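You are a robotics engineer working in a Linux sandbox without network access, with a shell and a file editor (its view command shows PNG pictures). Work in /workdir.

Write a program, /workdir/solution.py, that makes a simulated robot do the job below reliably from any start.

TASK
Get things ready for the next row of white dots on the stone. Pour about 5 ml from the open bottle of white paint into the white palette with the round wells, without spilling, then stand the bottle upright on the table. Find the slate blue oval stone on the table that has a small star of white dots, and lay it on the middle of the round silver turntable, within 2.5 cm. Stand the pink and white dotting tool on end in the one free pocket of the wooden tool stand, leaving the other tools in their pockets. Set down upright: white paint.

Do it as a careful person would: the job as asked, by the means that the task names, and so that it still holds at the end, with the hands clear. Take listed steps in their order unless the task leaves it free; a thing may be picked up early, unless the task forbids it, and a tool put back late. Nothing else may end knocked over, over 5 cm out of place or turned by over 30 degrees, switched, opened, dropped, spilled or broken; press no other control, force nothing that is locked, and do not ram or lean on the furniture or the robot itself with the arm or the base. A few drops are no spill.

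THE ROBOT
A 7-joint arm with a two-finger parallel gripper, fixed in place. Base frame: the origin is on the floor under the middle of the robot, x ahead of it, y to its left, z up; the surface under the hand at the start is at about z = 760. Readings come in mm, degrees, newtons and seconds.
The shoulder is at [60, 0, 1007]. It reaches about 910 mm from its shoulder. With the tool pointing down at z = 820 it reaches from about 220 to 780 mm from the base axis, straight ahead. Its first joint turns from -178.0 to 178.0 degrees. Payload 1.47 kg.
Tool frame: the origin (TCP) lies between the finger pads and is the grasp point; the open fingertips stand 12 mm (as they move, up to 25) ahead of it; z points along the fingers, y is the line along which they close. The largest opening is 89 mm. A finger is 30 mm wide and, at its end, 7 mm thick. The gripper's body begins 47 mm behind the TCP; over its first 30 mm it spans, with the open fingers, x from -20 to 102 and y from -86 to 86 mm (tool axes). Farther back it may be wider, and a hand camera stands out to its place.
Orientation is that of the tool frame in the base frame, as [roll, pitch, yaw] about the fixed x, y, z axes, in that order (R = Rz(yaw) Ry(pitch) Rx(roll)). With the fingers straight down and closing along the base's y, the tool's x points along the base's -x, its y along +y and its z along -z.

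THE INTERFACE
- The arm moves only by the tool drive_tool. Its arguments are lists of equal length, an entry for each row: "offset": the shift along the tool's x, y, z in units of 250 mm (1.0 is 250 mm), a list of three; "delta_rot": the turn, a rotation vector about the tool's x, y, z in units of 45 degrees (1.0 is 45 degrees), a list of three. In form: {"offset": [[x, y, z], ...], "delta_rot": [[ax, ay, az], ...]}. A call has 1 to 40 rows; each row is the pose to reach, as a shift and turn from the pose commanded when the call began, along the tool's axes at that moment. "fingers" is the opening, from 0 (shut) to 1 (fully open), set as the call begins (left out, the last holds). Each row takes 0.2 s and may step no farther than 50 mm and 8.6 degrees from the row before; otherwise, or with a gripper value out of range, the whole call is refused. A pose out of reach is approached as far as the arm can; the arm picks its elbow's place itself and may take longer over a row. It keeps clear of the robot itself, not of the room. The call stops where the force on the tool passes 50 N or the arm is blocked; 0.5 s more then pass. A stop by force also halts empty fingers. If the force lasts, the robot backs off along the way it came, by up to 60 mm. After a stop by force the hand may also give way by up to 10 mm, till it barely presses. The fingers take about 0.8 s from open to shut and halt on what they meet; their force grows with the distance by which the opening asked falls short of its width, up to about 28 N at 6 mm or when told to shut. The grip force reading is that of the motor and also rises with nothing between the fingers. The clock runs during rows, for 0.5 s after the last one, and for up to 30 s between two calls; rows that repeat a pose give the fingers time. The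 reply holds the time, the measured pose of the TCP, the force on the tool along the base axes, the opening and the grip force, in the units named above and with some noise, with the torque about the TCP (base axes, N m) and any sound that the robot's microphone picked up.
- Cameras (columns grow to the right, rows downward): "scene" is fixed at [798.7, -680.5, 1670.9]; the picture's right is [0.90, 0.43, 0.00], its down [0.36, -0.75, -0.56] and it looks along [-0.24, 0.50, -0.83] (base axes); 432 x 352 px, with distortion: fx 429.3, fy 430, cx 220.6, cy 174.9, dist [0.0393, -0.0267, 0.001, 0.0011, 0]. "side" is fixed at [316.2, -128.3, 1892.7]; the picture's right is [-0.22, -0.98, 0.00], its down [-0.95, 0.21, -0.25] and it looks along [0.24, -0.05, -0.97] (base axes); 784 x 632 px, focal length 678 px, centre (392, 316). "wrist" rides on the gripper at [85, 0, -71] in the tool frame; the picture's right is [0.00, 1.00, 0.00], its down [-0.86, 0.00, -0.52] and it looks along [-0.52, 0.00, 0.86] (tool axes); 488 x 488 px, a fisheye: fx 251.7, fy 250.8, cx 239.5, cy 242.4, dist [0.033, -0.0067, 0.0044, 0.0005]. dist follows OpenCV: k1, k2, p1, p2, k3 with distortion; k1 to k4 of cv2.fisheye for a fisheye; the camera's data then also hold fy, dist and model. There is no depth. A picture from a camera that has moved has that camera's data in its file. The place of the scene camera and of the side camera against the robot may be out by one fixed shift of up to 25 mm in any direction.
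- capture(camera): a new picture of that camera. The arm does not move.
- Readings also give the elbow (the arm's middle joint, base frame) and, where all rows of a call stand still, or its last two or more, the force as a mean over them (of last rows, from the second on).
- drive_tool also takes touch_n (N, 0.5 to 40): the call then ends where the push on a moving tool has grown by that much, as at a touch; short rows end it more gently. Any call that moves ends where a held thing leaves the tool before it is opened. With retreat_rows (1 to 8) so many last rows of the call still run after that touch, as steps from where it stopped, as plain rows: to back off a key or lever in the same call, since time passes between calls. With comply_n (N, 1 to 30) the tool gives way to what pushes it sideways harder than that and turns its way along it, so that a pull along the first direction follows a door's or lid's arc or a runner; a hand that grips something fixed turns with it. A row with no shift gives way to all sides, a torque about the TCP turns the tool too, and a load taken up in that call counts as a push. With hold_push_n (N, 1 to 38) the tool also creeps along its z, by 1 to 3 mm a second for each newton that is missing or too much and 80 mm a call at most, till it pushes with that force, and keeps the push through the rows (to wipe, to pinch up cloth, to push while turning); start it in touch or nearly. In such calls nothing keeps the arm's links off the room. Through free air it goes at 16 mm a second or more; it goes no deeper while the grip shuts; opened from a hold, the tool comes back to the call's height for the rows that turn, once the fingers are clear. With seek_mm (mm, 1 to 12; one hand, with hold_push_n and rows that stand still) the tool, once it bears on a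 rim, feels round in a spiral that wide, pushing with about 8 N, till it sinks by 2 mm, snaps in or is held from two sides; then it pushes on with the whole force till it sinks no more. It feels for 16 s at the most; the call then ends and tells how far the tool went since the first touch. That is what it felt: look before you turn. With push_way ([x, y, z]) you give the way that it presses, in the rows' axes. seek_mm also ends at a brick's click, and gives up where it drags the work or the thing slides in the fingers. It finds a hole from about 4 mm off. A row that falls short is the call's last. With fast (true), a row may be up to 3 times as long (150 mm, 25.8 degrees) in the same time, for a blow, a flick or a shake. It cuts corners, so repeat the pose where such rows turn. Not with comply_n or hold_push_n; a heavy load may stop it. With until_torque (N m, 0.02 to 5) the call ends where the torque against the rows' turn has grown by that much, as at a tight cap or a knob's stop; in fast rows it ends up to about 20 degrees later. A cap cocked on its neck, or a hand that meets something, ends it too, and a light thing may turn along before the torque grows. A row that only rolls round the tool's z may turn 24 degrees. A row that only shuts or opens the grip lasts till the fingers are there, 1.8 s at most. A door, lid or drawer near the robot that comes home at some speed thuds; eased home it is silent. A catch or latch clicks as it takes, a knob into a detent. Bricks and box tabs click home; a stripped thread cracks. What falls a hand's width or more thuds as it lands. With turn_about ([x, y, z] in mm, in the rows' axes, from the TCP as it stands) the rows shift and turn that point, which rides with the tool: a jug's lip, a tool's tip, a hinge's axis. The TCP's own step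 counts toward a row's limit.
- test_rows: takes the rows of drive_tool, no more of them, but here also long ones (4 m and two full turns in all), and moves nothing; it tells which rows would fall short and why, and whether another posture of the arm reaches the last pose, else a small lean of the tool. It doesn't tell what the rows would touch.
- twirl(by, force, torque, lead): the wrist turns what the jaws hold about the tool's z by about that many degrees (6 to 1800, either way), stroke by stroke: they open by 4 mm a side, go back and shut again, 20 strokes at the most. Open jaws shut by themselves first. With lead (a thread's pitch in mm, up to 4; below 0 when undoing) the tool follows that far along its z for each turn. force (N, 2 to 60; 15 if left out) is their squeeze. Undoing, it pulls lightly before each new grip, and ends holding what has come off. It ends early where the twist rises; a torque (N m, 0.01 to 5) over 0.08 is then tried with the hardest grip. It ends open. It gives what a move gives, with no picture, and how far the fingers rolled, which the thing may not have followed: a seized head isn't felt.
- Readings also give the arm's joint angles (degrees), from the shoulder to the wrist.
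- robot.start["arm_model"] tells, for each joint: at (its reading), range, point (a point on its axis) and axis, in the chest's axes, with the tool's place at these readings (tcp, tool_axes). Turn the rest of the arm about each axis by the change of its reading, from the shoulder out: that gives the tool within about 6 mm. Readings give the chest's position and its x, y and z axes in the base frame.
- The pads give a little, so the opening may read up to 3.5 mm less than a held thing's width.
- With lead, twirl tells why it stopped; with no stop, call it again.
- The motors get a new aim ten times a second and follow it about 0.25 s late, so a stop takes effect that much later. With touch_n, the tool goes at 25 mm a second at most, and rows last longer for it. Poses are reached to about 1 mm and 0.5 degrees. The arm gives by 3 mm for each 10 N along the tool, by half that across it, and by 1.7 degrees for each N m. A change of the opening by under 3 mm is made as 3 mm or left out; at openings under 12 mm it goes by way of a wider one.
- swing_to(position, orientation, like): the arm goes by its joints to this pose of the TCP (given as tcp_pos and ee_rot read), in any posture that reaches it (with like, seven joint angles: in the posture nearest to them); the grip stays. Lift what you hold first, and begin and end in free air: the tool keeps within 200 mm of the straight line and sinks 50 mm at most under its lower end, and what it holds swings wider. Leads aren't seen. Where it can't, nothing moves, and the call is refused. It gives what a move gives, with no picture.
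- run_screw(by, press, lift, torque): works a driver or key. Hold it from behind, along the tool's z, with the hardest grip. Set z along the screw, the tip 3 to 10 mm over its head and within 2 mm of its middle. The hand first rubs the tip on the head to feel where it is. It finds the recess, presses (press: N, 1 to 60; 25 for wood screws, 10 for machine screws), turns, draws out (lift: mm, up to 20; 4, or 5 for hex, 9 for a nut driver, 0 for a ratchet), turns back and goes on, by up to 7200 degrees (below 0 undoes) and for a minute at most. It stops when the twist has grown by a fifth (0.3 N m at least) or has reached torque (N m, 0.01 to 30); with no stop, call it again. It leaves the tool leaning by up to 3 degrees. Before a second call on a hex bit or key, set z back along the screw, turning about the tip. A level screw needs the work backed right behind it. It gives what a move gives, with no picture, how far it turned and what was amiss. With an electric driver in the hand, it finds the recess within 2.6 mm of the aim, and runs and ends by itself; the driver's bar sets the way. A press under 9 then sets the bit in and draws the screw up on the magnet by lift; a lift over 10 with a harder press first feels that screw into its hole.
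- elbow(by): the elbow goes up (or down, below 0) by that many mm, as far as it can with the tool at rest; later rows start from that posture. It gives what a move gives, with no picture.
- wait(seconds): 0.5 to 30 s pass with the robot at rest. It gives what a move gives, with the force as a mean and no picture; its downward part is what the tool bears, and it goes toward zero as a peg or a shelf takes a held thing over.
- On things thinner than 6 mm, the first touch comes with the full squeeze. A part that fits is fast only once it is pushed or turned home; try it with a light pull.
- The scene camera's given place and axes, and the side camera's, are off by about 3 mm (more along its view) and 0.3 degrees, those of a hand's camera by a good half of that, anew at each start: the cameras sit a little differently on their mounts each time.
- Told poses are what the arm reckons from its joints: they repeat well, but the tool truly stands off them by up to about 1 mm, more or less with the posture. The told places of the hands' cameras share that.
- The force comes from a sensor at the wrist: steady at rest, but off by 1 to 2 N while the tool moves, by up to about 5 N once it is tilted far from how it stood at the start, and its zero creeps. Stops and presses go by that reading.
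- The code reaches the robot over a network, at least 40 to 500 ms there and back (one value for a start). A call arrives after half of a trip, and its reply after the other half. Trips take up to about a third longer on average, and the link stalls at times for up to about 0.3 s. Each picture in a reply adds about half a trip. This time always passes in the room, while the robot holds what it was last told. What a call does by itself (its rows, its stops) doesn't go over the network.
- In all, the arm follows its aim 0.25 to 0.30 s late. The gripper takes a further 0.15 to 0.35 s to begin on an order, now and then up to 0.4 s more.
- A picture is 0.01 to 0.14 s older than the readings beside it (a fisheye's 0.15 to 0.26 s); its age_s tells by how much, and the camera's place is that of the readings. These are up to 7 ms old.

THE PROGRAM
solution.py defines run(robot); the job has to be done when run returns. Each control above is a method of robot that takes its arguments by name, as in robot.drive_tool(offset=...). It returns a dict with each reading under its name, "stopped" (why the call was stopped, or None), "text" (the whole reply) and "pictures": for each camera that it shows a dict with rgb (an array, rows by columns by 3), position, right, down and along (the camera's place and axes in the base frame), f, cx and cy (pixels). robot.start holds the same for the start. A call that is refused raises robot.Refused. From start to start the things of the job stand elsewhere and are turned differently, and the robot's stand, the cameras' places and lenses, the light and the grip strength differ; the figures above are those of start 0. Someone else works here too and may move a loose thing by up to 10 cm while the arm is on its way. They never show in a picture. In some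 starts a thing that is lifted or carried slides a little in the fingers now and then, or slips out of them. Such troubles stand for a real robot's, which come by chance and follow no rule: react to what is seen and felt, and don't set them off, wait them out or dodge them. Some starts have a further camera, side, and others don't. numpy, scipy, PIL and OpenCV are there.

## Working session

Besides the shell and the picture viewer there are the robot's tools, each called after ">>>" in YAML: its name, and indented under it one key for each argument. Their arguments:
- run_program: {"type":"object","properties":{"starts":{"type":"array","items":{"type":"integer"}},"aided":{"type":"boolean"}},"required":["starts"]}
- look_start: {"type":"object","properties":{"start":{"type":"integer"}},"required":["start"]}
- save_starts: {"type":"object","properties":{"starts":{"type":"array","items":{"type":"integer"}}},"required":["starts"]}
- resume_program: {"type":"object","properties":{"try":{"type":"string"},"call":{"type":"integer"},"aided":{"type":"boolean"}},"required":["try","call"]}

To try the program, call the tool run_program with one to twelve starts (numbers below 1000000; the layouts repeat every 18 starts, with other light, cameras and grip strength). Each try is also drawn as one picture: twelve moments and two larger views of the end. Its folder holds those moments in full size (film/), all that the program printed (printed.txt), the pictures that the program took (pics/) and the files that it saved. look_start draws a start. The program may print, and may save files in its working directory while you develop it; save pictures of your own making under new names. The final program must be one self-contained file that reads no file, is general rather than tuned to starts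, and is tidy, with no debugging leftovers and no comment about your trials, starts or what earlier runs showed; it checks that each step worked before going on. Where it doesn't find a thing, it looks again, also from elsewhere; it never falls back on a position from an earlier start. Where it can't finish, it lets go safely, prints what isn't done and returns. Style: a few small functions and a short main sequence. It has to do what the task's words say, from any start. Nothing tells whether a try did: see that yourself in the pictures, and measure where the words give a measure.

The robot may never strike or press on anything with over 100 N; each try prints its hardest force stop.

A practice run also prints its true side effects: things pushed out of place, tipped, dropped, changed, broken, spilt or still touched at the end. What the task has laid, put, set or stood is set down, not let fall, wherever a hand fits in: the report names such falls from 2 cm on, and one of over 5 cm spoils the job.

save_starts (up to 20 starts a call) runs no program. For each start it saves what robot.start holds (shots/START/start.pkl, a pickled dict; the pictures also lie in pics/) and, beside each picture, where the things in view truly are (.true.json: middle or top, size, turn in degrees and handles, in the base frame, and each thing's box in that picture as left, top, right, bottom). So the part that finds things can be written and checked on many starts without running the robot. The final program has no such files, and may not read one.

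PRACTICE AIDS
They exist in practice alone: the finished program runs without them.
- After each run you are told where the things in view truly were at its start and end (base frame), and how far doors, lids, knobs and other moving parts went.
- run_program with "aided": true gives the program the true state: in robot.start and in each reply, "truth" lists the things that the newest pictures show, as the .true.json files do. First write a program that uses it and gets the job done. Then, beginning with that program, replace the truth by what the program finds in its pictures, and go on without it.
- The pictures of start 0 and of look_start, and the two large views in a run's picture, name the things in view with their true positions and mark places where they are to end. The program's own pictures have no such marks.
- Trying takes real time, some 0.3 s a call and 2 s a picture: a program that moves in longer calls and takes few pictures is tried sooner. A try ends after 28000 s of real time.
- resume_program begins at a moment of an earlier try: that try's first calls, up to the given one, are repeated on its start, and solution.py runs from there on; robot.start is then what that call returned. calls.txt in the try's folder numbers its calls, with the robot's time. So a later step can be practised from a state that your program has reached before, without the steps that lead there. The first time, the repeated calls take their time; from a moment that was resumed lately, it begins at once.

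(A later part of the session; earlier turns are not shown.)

View /workdir/v/m.png

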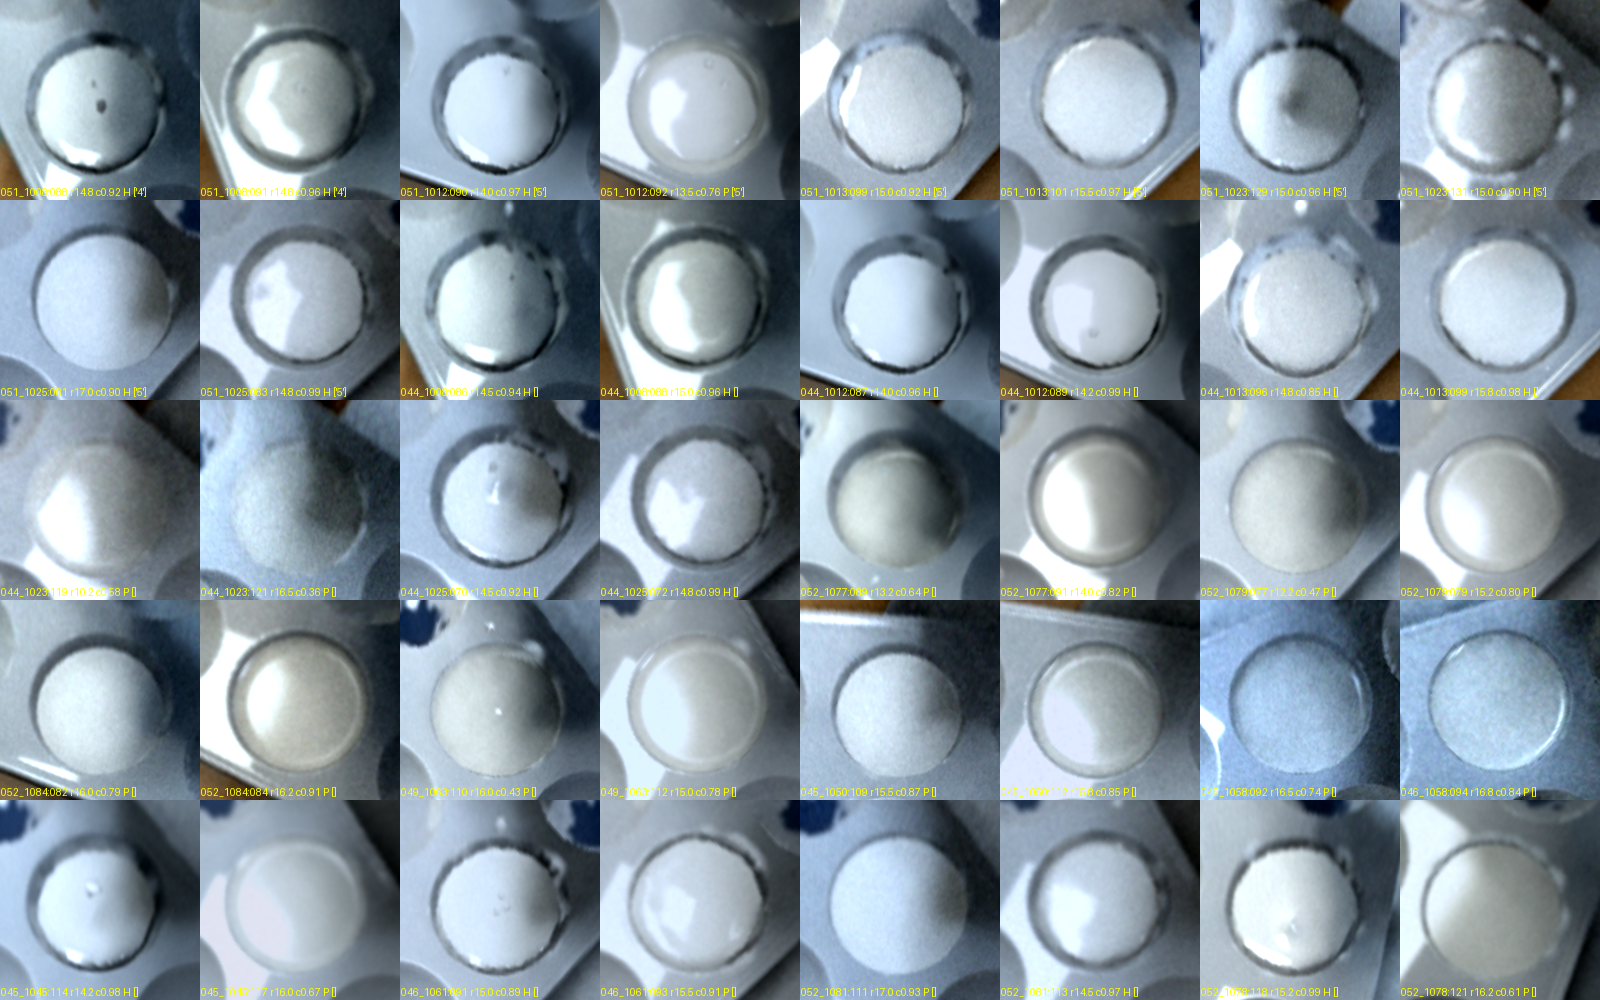

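```bash
cd /workdir; cmp solution.py dev/final_052.py && echo same; wc -l src/*; ls; ls dev
```

```text
same
   86 src/10_head.py
  274 src/20_see.py
  188 src/30_move.py
   68 src/40_jobs.py
  258 src/50_steps.py
   42 src/90_main.py
  916 total
dev
old
pics
runs
shots
solution.py
src
start0
v
90_main_old.py
F.pkl
G.pkl
base.py
build.sh
cam.py
cf.py
dump.sh
e1.py
e2.py
e3.py
e4.py
ed.py
final.py
final_046.py
final_049.py
final_052.py
g.pkl
gdata.py
gscore.py
gstat.py
kin.py
lm.py
mont.py
pd.py
pe.py
pm.py
pours.py
pv.py
reach_stone.py
rest.py
resume.py
sim.py
sum.py
t1.py
t10.py
t11.py
t12.py
t13.py
t14.py
t15.py
t16.py
t17.py
t18.py
t19.py
t2.py
t20.py
t21.py
t22.py
t23.py
t24.py
t25.py
t26.py
t3.py
t30.py
t31.py
t32.py
t33.py
t34.py
t35.py
t36.py
t37.py
t38.py
t4.py
t5.py
t6.py
t7.py
t8.py
t9.py
tail.py
wells.pkl
wells.py
wv.py
wv2.py
x1.py
x2.py
x3.py
x4.py
x5.py
x6.py
x7.py
x8.py
x9.py
```

```bash
cd /workdir; cat src/10_head.py src/20_see.py
```

```text
"""Pour white paint, lay the stone on the turntable and stand the dotting tool in its pocket.

Lengths are in mm and angles in degrees, in the base frame unless said otherwise.
"""
from collections import namedtuple
from itertools import product

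import cv2
import numpy as np
from scipy import ndimage, optimize
from scipy.spatial.transform import Rotation

TABLE = 760.0
SHOULDER = np.array([60.0, 0.0, 1007.0])
CAMERA = np.array([85.0, 0.0, -71.0])  # tool frame
UP = np.array([0.0, 0.0, 1.0])

BOTTLE_HEIGHT, BOTTLE_RADIUS, MOUTH_RADIUS = 100.0, 17.0, 6.3
PALETTE_TOP = TABLE + 12.5
WELLS = np.array([[x, y, 0.0] for x in (0.0, -41.5) for y in (0.0, 42.0, -42.0)])  # from the white well
STONE_LENGTH, STONE_WIDTH, STONE_MIDDLE = 83.0, 53.0, 10.0
TURNTABLE_TOP, TURNTABLE_RADIUS = TABLE + 33.0, 70.0
TOOL_AXIS, TOOL_HALF, PINK_MIDDLE = TABLE + 5.5, 68.0, 27.0
STAND_TOP, POCKET_DEPTH = TABLE + 52.0, 44.0
DOSE = 5.0  # ml
CARRY = 50.0  # how high the bottle is carried: just clear of the low things on the table
ROCK = 12.0  # the bottle is rolled this far and back at each step of the pour, lest the paint hang and then gush
HOVER = 20.0  # how far over its place a held thing begins to feel its way down

Thing = namedtuple("Thing", "at yaw")


class Failed(Exception):
    """A step that could not be finished."""


class Blocked(Failed):
    """The fingers found no room beside a thing."""


class Beyond(Failed):
    """A failure that another try would not mend."""


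# ---------------------------------------------------------------- geometry

def turn(axis, angle):
    return Rotation.from_euler(axis, angle, degrees=True).as_matrix()


def heading(yaw):
    """The level unit vector(s) at this yaw."""
    yaw = np.radians(yaw)
    return np.stack([np.cos(yaw), np.sin(yaw), 0 * yaw], -1)


def yaw_of(vector):
    return np.degrees(np.arctan2(vector[1], vector[0]))


def bearing(point):
    return yaw_of(point - SHOULDER)


def wrap(angle, period=360):
    return (angle + period / 2) % period - period / 2


def at_height(point, z):
    return np.array([point[0], point[1], z])


def apart(a, b):
    """The level distance between two points."""
    return np.hypot(a[0] - b[0], a[1] - b[1])


def hand(yaw, lean, roll=180):
    """Fingers leaning from straight down toward yaw; at roll 180 the camera leads, at 0 it trails."""
    return turn("z", yaw) @ turn("y", -lean) @ np.diag([-1.0, 1.0, -1.0]) @ turn("z", roll)


HOLD = hand(0, 70)  # the hand on the upright bottle
MOUTH = HOLD.T @ (45 * UP) + (0, 0, 5)  # the held bottle's mouth in the tool frame


# ---------------------------------------------------------------- seeing

class View:
    """A picture of the wrist camera, with its colours balanced on the grey gripper body."""

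    def __init__(self, picture, eye):
        rgb = np.asarray(picture["rgb"], np.float32)
        body = rgb[435:470, 190:290].mean((0, 1))
        self.rgb = rgb * (body.mean() / body)
        self.rgb[390:] = 0
        self.eye = eye
        self.axes = np.array([picture["right"], picture["down"], picture["along"]], float)
        self.focal = np.array([picture["f"], picture["fy"]])
        self.middle = np.array([picture["cx"], picture["cy"]])
        self.lens = list(picture["dist"])[::-1] + [1.0]

    def colours(self, points):
        """The colours seen at an array (rows, columns, 3) of places; black where out of sight."""
        local = (points - self.eye) @ self.axes.T
        radius = np.hypot(local[..., 0], local[..., 1]) + 1e-9
        angle = np.arctan2(radius, local[..., 2])
        scale = angle * np.polyval(self.lens, angle ** 2) / radius
        pixels = self.middle + self.focal * local[..., :2] * scale[..., None]
        return cv2.remap(self.rgb, pixels.astype(np.float32), None, cv2.INTER_LINEAR)

    def plan(self, z, half, step=1.0, centre=None):
        """A square of places on a level plane, by default under the camera."""
        x, y = np.meshgrid(*[np.arange(-half, half + step / 2, step)] * 2)
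        return at_height(self.eye if centre is None else centre, z) + np.dstack([x, y, 0 * x])


def blur(image, sigma):
    return cv2.GaussianBlur(image.astype(np.float32), (0, 0), sigma)


def light(rgb):
    return rgb.mean(-1)


def warmth(rgb):
    """About 0.22 for the table's wood, 0 for white and grey, below 0 for blue."""
    return (rgb[..., 0] - rgb[..., 2]) / (rgb[..., 0] + rgb[..., 2] + 8)


def pinkness(rgb):
    return (rgb[..., 0] + rgb[..., 2] - 2 * rgb[..., 1]) / (rgb.sum(-1) + 24)


def circle(centre, radii, count=36):
    """Places on level circles, a row for each radius."""
    return centre + np.multiply.outer(np.atleast_1d(radii), heading(np.arange(count) * 360 / count))


def blobs(mask, places, length, width):
    """The patches of the mask whose outline has a length and a width in these ranges."""
    step = places[0, 1, 0] - places[0, 0, 0]
    labels, _ = ndimage.label(ndimage.binary_fill_holes(mask))
    for label, box in enumerate(ndimage.find_objects(labels), 1):
        points = places[box][labels[box] == label]
        if len(points) * step ** 2 > 0.6 * length[0] * width[0]:
            axes = np.linalg.eigh(np.cov(points[:, :2].T))[1]
            size = np.ptp(points[:, :2] @ axes, axis=0) + step
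            if length[0] < size[1] < length[1] and width[0] < size[0] < width[1]:
                yield Thing(points.mean(0), yaw_of(axes[:, 1]))


def peaks(score, places, count):
    """The places of the highest local maxima."""
    tops = np.flatnonzero(score == ndimage.maximum_filter(score, 15))
    return places.reshape(-1, 3)[tops[np.argsort(-score.flat[tops])[:count]]]


def refine(quality, guess, spread):
    """The parameters near the guess that give the highest quality."""
    simplex = np.array(guess) + np.vstack([np.zeros(len(guess)), np.diag(spread)])
    options = {"initial_simplex": simplex, "xatol": 0.02, "fatol": 1.0}
    return optimize.minimize(lambda p: -quality(p), guess, method="Nelder-Mead", options=options).x


def find_mount(picture, tcp, pose):
    """The camera's true place in the tool frame, from the outline of the open fingers."""
    edges = [((14.3, 47.5, 11.3), (14.3, 51.5, 11.3), (0, 0, 1)),
             ((14.3, 52.55, 9), (14.3, 52.55, -4), (0, 1, 0)),
             ((9, 44.4, 10.3), (-13, 44.4, 10.3), (0, -0.7, 0.7)),
             ((-14.1, 44.4, 7), (-14.1, 44.4, -13), (0, -1, 0))]
    sides = np.array([[[1, 1, 1]], [[1, -1, 1]]])
    outline = (np.vstack([np.linspace(a, b, 12) for a, b, _ in edges]) * sides).reshape(-1, 3)
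    outward = (np.repeat([n for _, _, n in edges], 12, 0) * sides).reshape(-1, 3)
    view, mount = View(picture, tcp), CAMERA
    for width in (4.0, 1.2):
        bands = outline + np.multiply.outer(width * np.array([1, 0.5, -0.5, -1]), outward)

        def contrast(place):
            level = np.log(light(view.colours(tcp + (bands - place) @ pose.T)) + 20)
            return np.mean(level[:2] - level[2:])
        mount = refine(contrast, mount, [width / 2] * 3)
    return mount if np.linalg.norm(mount - CAMERA) < 8 else CAMERA


def find_bottle(view):
    """The open bottle's mouth: a dark hole in a white ring, on top of a white column."""
    places = view.plan(TABLE + BOTTLE_HEIGHT, 260)
    level = light(view.colours(places))
    hole = (blur(ndimage.grey_closing(level, 19), 2) + 10) / (blur(level, 2) + 10)
    for spot in peaks(hole, places, 25):
        def contrast(xy):
            inner, outer = light(view.colours(circle(at_height(xy, spot[2]), MOUTH_RADIUS + np.array([-1.5, 1.5]))))
            return np.mean(outer - inner)
        mouth = at_height(refine(contrast, spot[:2], [1, 1]), spot[2])
        inside, ring = view.colours(circle(mouth, [2.5, MOUTH_RADIUS + 1.5]))
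        column = np.vstack([view.colours(circle(mouth - drop * UP, 12.0)) for drop in (35, 55, 75)])
        white = (abs(warmth(column)) < 0.14) & (light(column) > 0.4 * np.median(light(ring)))
        darkness = (np.percentile(light(ring), 10) + 5) / (light(inside).mean() + 5)
        if darkness > (3 if apart(mouth, view.eye) < 50 else 1.9) and abs(warmth(ring.mean(0))) < 0.1 \
                and white.mean() > 0.7:
            yield Thing(mouth, 0.0)


def ring_edges(level, radius):
    """For each place, how well the edges around it follow a circle of this radius (in cells)."""
    dy, dx = np.gradient(blur(np.log(level + 10), 1.0))
    slope = (dx + 1j * dy) ** 2
    slope /= abs(slope) + 0.012 ** 2
    y, x = np.mgrid[-radius - 4:radius + 5, -radius - 4:radius + 5]
    kernel = np.exp(-(np.hypot(x, y) - radius) ** 2 / 2.5 + 2j * np.arctan2(y, x))
    kernel /= abs(kernel).sum()
    return cv2.filter2D(slope.real, -1, kernel.real) + cv2.filter2D(slope.imag, -1, kernel.imag)


def find_palette(view):
    """The well that has held white paint; the blue-stained well lies beside it, at yaw + 90."""
    places = view.plan(PALETTE_TOP, 300)
    rgb = view.colours(places)
    level = light(rgb)
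    rings = ring_edges(level, 17)
    stain = blur(ndimage.grey_closing(level, 21), 3) / (blur(level, 3) + 10) * (blur(warmth(rgb), 3) < -0.04)
    stain = ndimage.maximum_filter(stain, 13)

    def at_wells(image, pose):
        wells = pose[:2] + (WELLS @ turn("z", pose[2]).T - places[0, 0])[:, :2]
        return ndimage.map_coordinates(image, wells.T[::-1], order=1)

    def roundness(pose):
        return at_wells(rings, pose).mean()

    guesses = [np.append((spot - heading(yaw + 90) * WELLS[1, 1])[:2], yaw)
               for spot in peaks(rings * (stain > 1.15), places, 6) for yaw in range(0, 360, 4)]
    for guess in sorted(guesses, key=roundness, reverse=True)[:8]:
        pose = refine(roundness, guess, [2, 2, 3])
        stains = at_wells(stain, pose)
        if roundness(pose) > 0.45 and at_wells(rings, pose).min() > 0.2 and stains[1] >= max(*stains, 1.15):
            yield Thing(at_height(pose, PALETTE_TOP), pose[2])
            return


def find_stone(view, ground=TABLE):
    """The slate blue oval with a white star on its back."""
    places = view.plan(ground + STONE_MIDDLE, 330)
    rgb = blur(view.colours(places), 1.2)
    for stone in blobs((warmth(rgb) < -0.075) & (abs(pinkness(rgb)) < 0.045), places, (70, 100), (42, 66)):
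        star = light(view.colours(circle(stone.at + 8 * UP, np.arange(1.0, 11.0))))
        back = light(view.colours(circle(stone.at + 6 * UP, 19.0)))
        if np.percentile(star, 92) > 1.3 * np.median(back):
            yield stone


def find_turntable(view):
    """The grey disc of the turntable's size, with no black switch on it as on a lamp's foot."""
    places = view.plan(TURNTABLE_TOP, 330, 2.0)
    rgb = blur(view.colours(places), 0.8)
    grey = ndimage.binary_opening((warmth(rgb) < 0.05) & (light(rgb) > 45), iterations=4)
    for disc in blobs(grey, places, (130, 155), (130, 150)):
        face = view.colours(circle(disc.at, np.arange(5.0, 60.0, 4.0)))
        black = (light(face) < 0.33 * np.median(light(face))) & (warmth(face) > -0.05)
        if black.mean() < 0.01:
            yield Thing(disc.at, 0.0)


def find_tool(view):
    """The middle of the lying dotting tool; the yaw points to its pink end."""
    places = view.plan(TOOL_AXIS, 330, 0.75)
    for grip in blobs(pinkness(blur(view.colours(places), 1)) > 0.17, places, (24, 39), (6, 15)):
        def shaft(yaw):
            """How clearly a white rod runs this way from the pink grip."""
            along = grip.at + 2 * UP + np.multiply.outer(np.arange(46.0, 74.0, 2.0), heading(yaw))
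            strip = view.colours(along[:, None] + np.multiply.outer(np.arange(-9.0, 10.0), heading(yaw + 90)))
            profile = np.median(light(strip), axis=0)
            return profile[7:12].mean() - max(profile[2:5].mean(), profile[14:17].mean())
        white = max((grip.yaw + flip + skew for flip in (0, 180) for skew in np.arange(-6, 6.1, 0.5)), key=shaft)
        if shaft(white) > 8:
            yield Thing(grip.at + PINK_MIDDLE * heading(white), white + 180)


def find_pocket(view):
    """The empty pocket: a dark brown square in the pale top of the stand."""
    places = view.plan(STAND_TOP, 330, 0.6)
    level = blur(light(view.colours(places)), 0.8)
    for hole in blobs(level < 0.6 * ndimage.grey_closing(level, 35), places, (10.5, 20), (10.5, 20)):
        inside = view.colours(circle(hole.at, [1.0, 2.5, 4.0]))
        around = view.colours(circle(hole.at, 12.0))
        wood = (warmth(around) > 0.04) & (warmth(around) < 0.3) & (light(around) > 2.5 * light(inside).mean())
        if warmth(inside).min() > 0.1 and abs(pinkness(inside.mean((0, 1)))) < 0.07 and wood.mean() > 0.8:
            yield hole


def fit_mouth(view, guess, frame, *spans):
    """The middle of the mouth's thin white ring and how clearly it shows, sought in spans along the bottle's axes."""
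    rings = circle(0, [6.4, 7.9, 9.4])

    def contrast(shift):
        places = guess + (np.append(shift, 0)[:3] + rings) @ frame.T
        inner, ring, outer = np.log(light(view.colours(places)) + 10)
        return np.mean(np.tanh((ring - inner) / 0.2) + np.tanh((ring - outer) / 0.1)) / 2
    shifts = product(*[np.arange(low, high + 0.1, 1.5) for low, high in spans])
    shift = max((refine(contrast, s, [0.7] * len(s)) for s in sorted(shifts, key=contrast)[-3:]), key=contrast)
    return guess + frame @ np.append(shift, 0)[:3], contrast(shift)


def bottle_near(view, bottle):
    """The standing bottle, seen from close by."""
    mouth, clearness = fit_mouth(view, bottle.at, np.eye(3), (-12, 12), (-12, 12))
    if clearness > 0.25:
        yield Thing(mouth, 0.0)


def bottle_stands(view, bottle):
    """Whether a round white shoulder stands out from the ground at the bottle's old place."""
    for middle in view.plan(bottle.at[2] - 25, 12, 3, bottle.at).reshape(-1, 3):
        shoulder, beside = view.colours(circle(middle, BOTTLE_RADIUS + np.array([-4, 4])))
        differs = (warmth(beside) > warmth(shoulder) + 0.08) | (abs(light(beside) / (light(shoulder) + 1) - 1) > 0.15)
        if np.mean(abs(warmth(shoulder)) < 0.12) > 0.9 and differs.mean() > 0.8:
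            return True
    return False


def paint_patch(view, well, dry):
    """The light round patch in the well: its radius, how clearly it shows and whether it is heaped up."""
    far, radii = heading(yaw_of(well - view.eye)), np.arange(5, 22, 0.25)
    rings = circle(view.plan(well[2], 5.25, 0.75, well - 1.5 * far).reshape(-1, 1, 1, 3), radii)
    level = np.log(light(view.colours(rings.reshape(-1, 36, 3))) + 10).reshape(rings.shape[:3])
    edges = np.tanh((level[:, 1:-10] - level[:, 7:-4]) / 0.1).mean(2)
    doubt = 0.2 * dry * (radii[4:-7] > 14)  # the rim of a dry well may pass for a wide patch
    middle, first = np.unravel_index((edges - doubt).argmax(), edges.shape)
    radius, clearness, across = radii[first + 4], edges[middle, first], level[middle, first:first + 12]
    shadow = np.median((across[0] - across[4:10].min(0))[circle(0, 1.0)[0] @ far < -0.25])
    lumps = np.median(abs(np.diff(across[6:].mean(0), 2)))
    log('gauge', radius, clearness, shadow, lumps)
    return radius, clearness, clearness > 0.6 and shadow + 2 * lumps > (0.23 if radius > 15 else 0.3)


def gauge(view, well, before):
    """The ml of paint in the well, given the reading before; a heap covers less than as much paint lying flat."""
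    radius, clearness, heaped = paint_patch(view, well, before < 1)
    scale = ([7, 12, 13.7, 14.2, 17], [0.3, 2.6, 3.6, 4.2, 7]) if heaped else ([12, 15.5, 16.2, 19], [0, 3, 4.5, 6.5])
    amount = np.interp(radius, *scale)
    if before > 2 and (clearness < 0.38 or amount < before - 1.1):  # in a full well the patch blends with the rim
        return DOSE
    if clearness < 0.38:
        raise Failed("the well is not under the bottle's lip")
    return amount


def well_changed(first, second, well):
    """Whether light and dark lie differently in the well in two pictures from one place."""
    places = first.plan(well[2], 12, 0.5, well)
    ratio = blur(np.log((light(first.colours(places)) + 10) / (light(second.colours(places)) + 10)), 1.5)
    log('change', abs(ratio - ratio.mean()).mean() * 100)
    return abs(ratio - ratio.mean()).mean() > 0.04


def pink_at(view, point):
    """Whether the tool's pink grip shows at this point."""
    return np.mean(pinkness(view.colours(circle(point, np.arange(1.0, 7.0)))) > 0.15) > 0.25
```

```bash
cd /workdir; cat src/30_move.py src/40_jobs.py
```

```text
# ---------------------------------------------------------------- moving

def between(start, end, step=35.0):
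    """Evenly spaced poses after start up to end, step mm or a fifth as many degrees apart."""
    spin = Rotation.from_matrix(start[1].T @ end[1]).as_rotvec(degrees=True)
    count = int(max(np.linalg.norm(end[0] - start[0]), 5 * np.linalg.norm(spin)) / step) + 1
    return [(start[0] + t * (end[0] - start[0]), start[1] @ Rotation.from_rotvec(t * spin, degrees=True).as_matrix())
            for t in np.arange(1, count + 1) / count]


def raised(pose, by):
    return pose[0] + by * UP, pose[1]


def fingertip(opening):
    """How far the fingertips stand ahead of the TCP at this opening."""
    return np.sqrt(55 ** 2 - (opening / 2 - 8.9) ** 2) - 30


def lookout(yaw, reach=400, z=1100, lean=20):
    return at_height(SHOULDER + reach * heading(yaw), z), hand(yaw, lean)


def above(point, z=1020):
    """The pose that brings the camera straight over a point."""
    pose = hand(bearing(point), 25)
    return at_height(point, z) - pose @ CAMERA, pose


def aloft(pose, reach=540, z=1020):
    """The pose drawn up and in toward the base, by default to where the arm may swing freely."""
    near = SHOULDER + heading(bearing(pose[0])) * min(apart(pose[0], SHOULDER), reach)
    return at_height(near, max(pose[0][2], z)), pose[1]


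class Joints:
    """The arm's kinematics, to try a route before driving it."""

    def __init__(self, start):
        model, chest = start["arm_model"], np.array(start["chest position"])
        self.zero, self.limits = np.array(model["at"]), np.array(model["range"]).T
        self.points, self.axes = np.array(model["point"]) + chest, np.array(model["axis"])
        self.tool = np.array(model["tcp"]) + chest, Rotation.from_matrix(np.array(model["tool_axes"]).T).as_matrix()

    def forward(self, angles):
        """The tool's pose, and a point on each joint's axis with that axis."""
        turns = Rotation.from_rotvec(self.axes * (angles - self.zero)[:, None], degrees=True).as_matrix()
        shift, frame, points, axes = np.zeros(3), np.eye(3), [], []
        for point, axis, joint in zip(self.points, self.axes, turns):
            points.append(frame @ point + shift)
            axes.append(frame @ axis)
            shift, frame = shift + frame @ (point - joint @ point), frame @ joint
        return (frame @ self.tool[0] + shift, frame @ self.tool[1]), np.array(points), np.array(axes)

    def toward(self, angles, pose, rounds):
        """The angles that the arm takes for this pose from these, and by how much it misses."""
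        for _ in range(rounds):
            (tcp, frame), points, axes = self.forward(angles)
            miss = np.append((pose[0] - tcp) / 300, Rotation.from_matrix(pose[1] @ frame.T).as_rotvec())
            slopes = np.vstack([np.cross(axes, tcp - points).T / 300, axes.T])
            step = np.degrees(slopes.T @ np.linalg.solve(slopes @ slopes.T + 1e-3 * np.eye(6), miss))
            angles = np.clip(angles + step / max(1, abs(step).max() / 20), *self.limits)
        return angles, 300 * np.linalg.norm(miss)

    def room(self, angles, route):
        """The least room, roughly in degrees, that the joints and the wrist keep along a route."""
        least = 20
        for end in route:
            for pose in between(self.forward(angles)[0], end):
                before, (angles, miss) = angles, self.toward(angles, pose, 3)
                least = min(least, (angles - self.limits[0]).min(), (self.limits[1] - angles).min(),
                            angles[3] - 33, 40 - abs(angles - before).max(), 30 - 5 * miss,
                            (self.forward(angles)[1][5, 2] - TABLE - 70) / 2)
                if least < 0:
                    return least
        return least

    def postures(self, pose):
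        """Joint angles for a pose, with the elbow up or out to a side and the wrist bent either way."""
        for swivel in (0, 30, -30, 60, -60):
            for twist, roll in ((0, 0), (110, -140), (-110, 140)):
                seed = np.array([bearing(pose[0]) - swivel, 15, swivel, 110, twist, 60, roll])
                angles, miss = self.toward(seed, pose, 25)
                if miss < 1 and angles[5] > 15:
                    yield angles


class Arm:
    """The robot with its last readings."""

    def __init__(self, robot):
        self.robot, self.joints = robot, Joints(robot.start)
        self.way_back = None  # the poses over and at the place that the held thing came from
        self.note(robot.start)
        self.home()
        self.mount = find_mount(self.picture(), *self.pose)

    def note(self, reply):
        frame = Rotation.from_euler("xyz", reply["ee_rot"], degrees=True).as_matrix()
        self.pose = np.array(reply["tcp_pos"], float), frame
        self.angles, self.opening = np.array(reply["joint angles"], float), reply["opening"]

    def call(self, control, **arguments):
        """Runs one of the robot's controls; gives why it was stopped."""
        try:
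            reply = control(**arguments)
        except self.robot.Refused as why:
            raise Failed(f"a move was refused: {why}") from why
        self.note(reply)
        if self.way_back and (self.opening < 2.5 or "left the tool" in (reply["stopped"] or "")):
            self.way_back = None
            raise Failed("the fingers have lost their hold")
        return reply["stopped"]

    def picture(self):
        return self.robot.capture(camera="wrist")["pictures"]["wrist"]

    def look(self):
        return View(self.picture(), self.pose[0] + self.pose[1] @ self.mount)

    def drive(self, rows, base=None, **options):
        """Runs through poses, reckoned from base or the measured pose; gives why it was stopped."""
        for first in range(0, len(rows), 40):
            (tcp, frame), part = base or self.pose, rows[first:first + 40]
            offset = [(frame.T @ (p - tcp) / 250).tolist() for p, _ in part]
            spin = [(Rotation.from_matrix(frame.T @ r).as_rotvec(degrees=True) / 45).tolist() for _, r in part]
            stopped, base = self.call(self.robot.drive_tool, offset=offset, delta_rot=spin, **options), part[-1]
            if stopped:
                return stopped
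        return None

    def move(self, *route, step=35.0, **options):
        """Goes along a route through free air and settles at its end."""
        rows = [self.pose]
        for end in route:
            rows += between(rows[-1], end, step)
        stopped = self.drive(rows[1:] + rows[-1:] * 2, **options)
        if stopped or np.linalg.norm(self.pose[0] - route[-1][0]) > 8:
            raise Failed(f"the arm fell short ({stopped})")

    def feel(self, pose, force, step=3.0):
        """Creeps toward a pose; gives whether a touch ended that."""
        return bool(self.drive(between(self.pose, pose, step), touch_n=force))

    def take(self, width, lift):
        """Shuts the fingers on a thing that is about this wide and lifts it."""
        self.drive([self.pose] * 2, fingers=0.0)
        log('gripped', self.opening)
        if not max(width - 7, 2.5) < self.opening < width + 6:
            self.release()
            raise Failed("the fingers hold nothing of the right width")
        self.way_back = [raised(self.pose, lift), self.pose]
        self.move(self.way_back[0], step=15)

    def release(self, by=12.0):
        self.way_back = None
        self.drive([self.pose] * 3, fingers=min(1.0, (self.opening + by) / 89))

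    def swing(self, pose, angles):
        if np.linalg.norm(aloft(self.pose)[0] - self.pose[0]) > 30:
            self.move(aloft(self.pose, 620, 940), aloft(self.pose), step=25)
        orientation = Rotation.from_matrix(pose[1]).as_euler("xyz", degrees=True)
        if self.call(self.robot.swing_to, position=pose[0].tolist(), orientation=orientation.tolist(),
                     like=angles.tolist()):
            raise Failed("the arm was stopped in a swing")

    def home(self):
        """Brings the open hand high over the table, with the elbow up."""
        self.swing(lookout(10), self.joints.toward(np.array([10, -30, 0, 130, 0, 60, 0]), lookout(10), 20)[0])
        self.drive([self.pose] * 2, fingers=1.0)

    def choose(self, routes):
        """The first route that the joints allow, with the arm brought into a posture for it."""
        for need in (12, 3):
            for route in routes:
                if self.joints.room(self.angles, route) > need:
                    return route
                options = [(self.joints.room(q, route), q) for q in self.joints.postures(aloft(route[0]))]
                room, angles = max(options, key=lambda option: option[0], default=(0, None))
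                if room > need:
                    self.swing(aloft(route[0]), angles)
                    return route
        raise Failed("it is out of the arm's reach")

    def reaches(self, route):
        return self.joints.room(self.angles, route) > 4


# ---------------------------------------------------------------- routes

def pouring(well, tilt, mouth=MOUTH, rise=0.0, roll=0.0):
    """The pose with the lip just past the well's middle, as paint curls back; foot and fingers clear the palette."""
    yaw = bearing(well) + 80
    bottle = turn("z", yaw) @ turn("y", tilt)
    pose = bottle @ turn("z", -roll - np.interp(apart(well, SHOULDER), [750, 850], [30, 50])) @ HOLD
    cos, sin = np.cos(np.radians(tilt)), np.sin(np.radians(tilt))
    lip = well + 4 * heading(yaw) + (rise + max(100 * cos + 10 * sin + 15, 38 * cos + 25 * sin + 7)) * UP
    return lip - bottle @ (7, 0, 0) - pose @ mouth, pose


def short_of(well):
    """Where the camera sees the whole palette past the half tilted bottle."""
    tcp, pose = pouring(well, 50, rise=50)
    return tcp - 100 * heading(bearing(well) + 70), pose


def bottle_routes(mouth, well):
    """Routes from high over the bottle by its grasp to the pour, the likeliest first."""
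    routes = []
    likely = np.interp(apart(mouth, SHOULDER), [300, 600], [90, 45])
    for skew in sorted(range(30, 121, 15), key=lambda s: abs(s - likely))[:4]:
        yaw = bearing(mouth) + skew
        pose = turn("z", yaw) @ HOLD
        grasp = mouth - pose @ MOUTH, pose
        routes.append([(grasp[0] + 200 * UP - 60 * heading(yaw), pose), raised(grasp, 90), grasp, raised(grasp, CARRY),
                       short_of(well), pouring(well, 60, rise=30), pouring(well, 80, roll=ROCK), pouring(well, 100)])
    return routes


def pinch(point, yaw, lean, opening, ground=TABLE):
    """The pose with the fingers' lowest corner on the ground, and their pads on both sides of a point just above."""
    pose = hand(yaw, lean)
    corner = point - heading(yaw) * np.interp(lean, [0, 8, 30], [15, 12, 5])
    return at_height(corner, ground) - pose @ (-15, 0, fingertip(opening)), pose


def stone_routes(stone, span, ground, turntable):
    """Routes from over the stone by a grasp of this span to the turntable; far stones are taken with more lean."""
    routes = []
    yaw = bearing(stone.at) + wrap(stone.yaw + (90 if span == STONE_LENGTH else 0) - bearing(stone.at), 180)
    likely = np.interp(apart(stone.at, SHOULDER), [520, 680], [10, 32])
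    for lean in (likely, likely + 10):
        grasp = pinch(stone.at, yaw, lean, span, ground)
        laid = pinch(turntable, bearing(turntable), lean, span, TURNTABLE_TOP)
        routes.append([raised(grasp, 90), grasp, raised(laid, HOVER), laid, raised(laid, 90)])
    return routes


def tool_route(tool, lean):
    """From where the camera sees the whole tool down to a grasp by its white shaft, with the pink end trailing."""
    yaw = tool.yaw + 180
    grasp = pinch(tool.at + 15 * heading(yaw), yaw, lean, 8)
    return [(grasp[0] + 70 * UP - 70 * heading(yaw), grasp[1]), raised(grasp, 25), grasp]


def pocket_routes(pocket, lean, tip):
    """Routes that bring the tool's tip (given in the tool frame) over the pocket and in, the hand held level."""
    routes = []
    sides = (1, -1) if bearing(pocket) < -14 else (-1, 1)
    for yaw in [bearing(pocket) + side * skew for side in sides for skew in (25, 17)]:
        pose = hand(yaw, lean + 89)
        over = pocket + HOVER * UP - pose @ tip, pose
        routes.append([(over[0] + 22 * UP - 90 * heading(yaw), pose), over, raised(over, -HOVER - POCKET_DEPTH)])
    return routes
```

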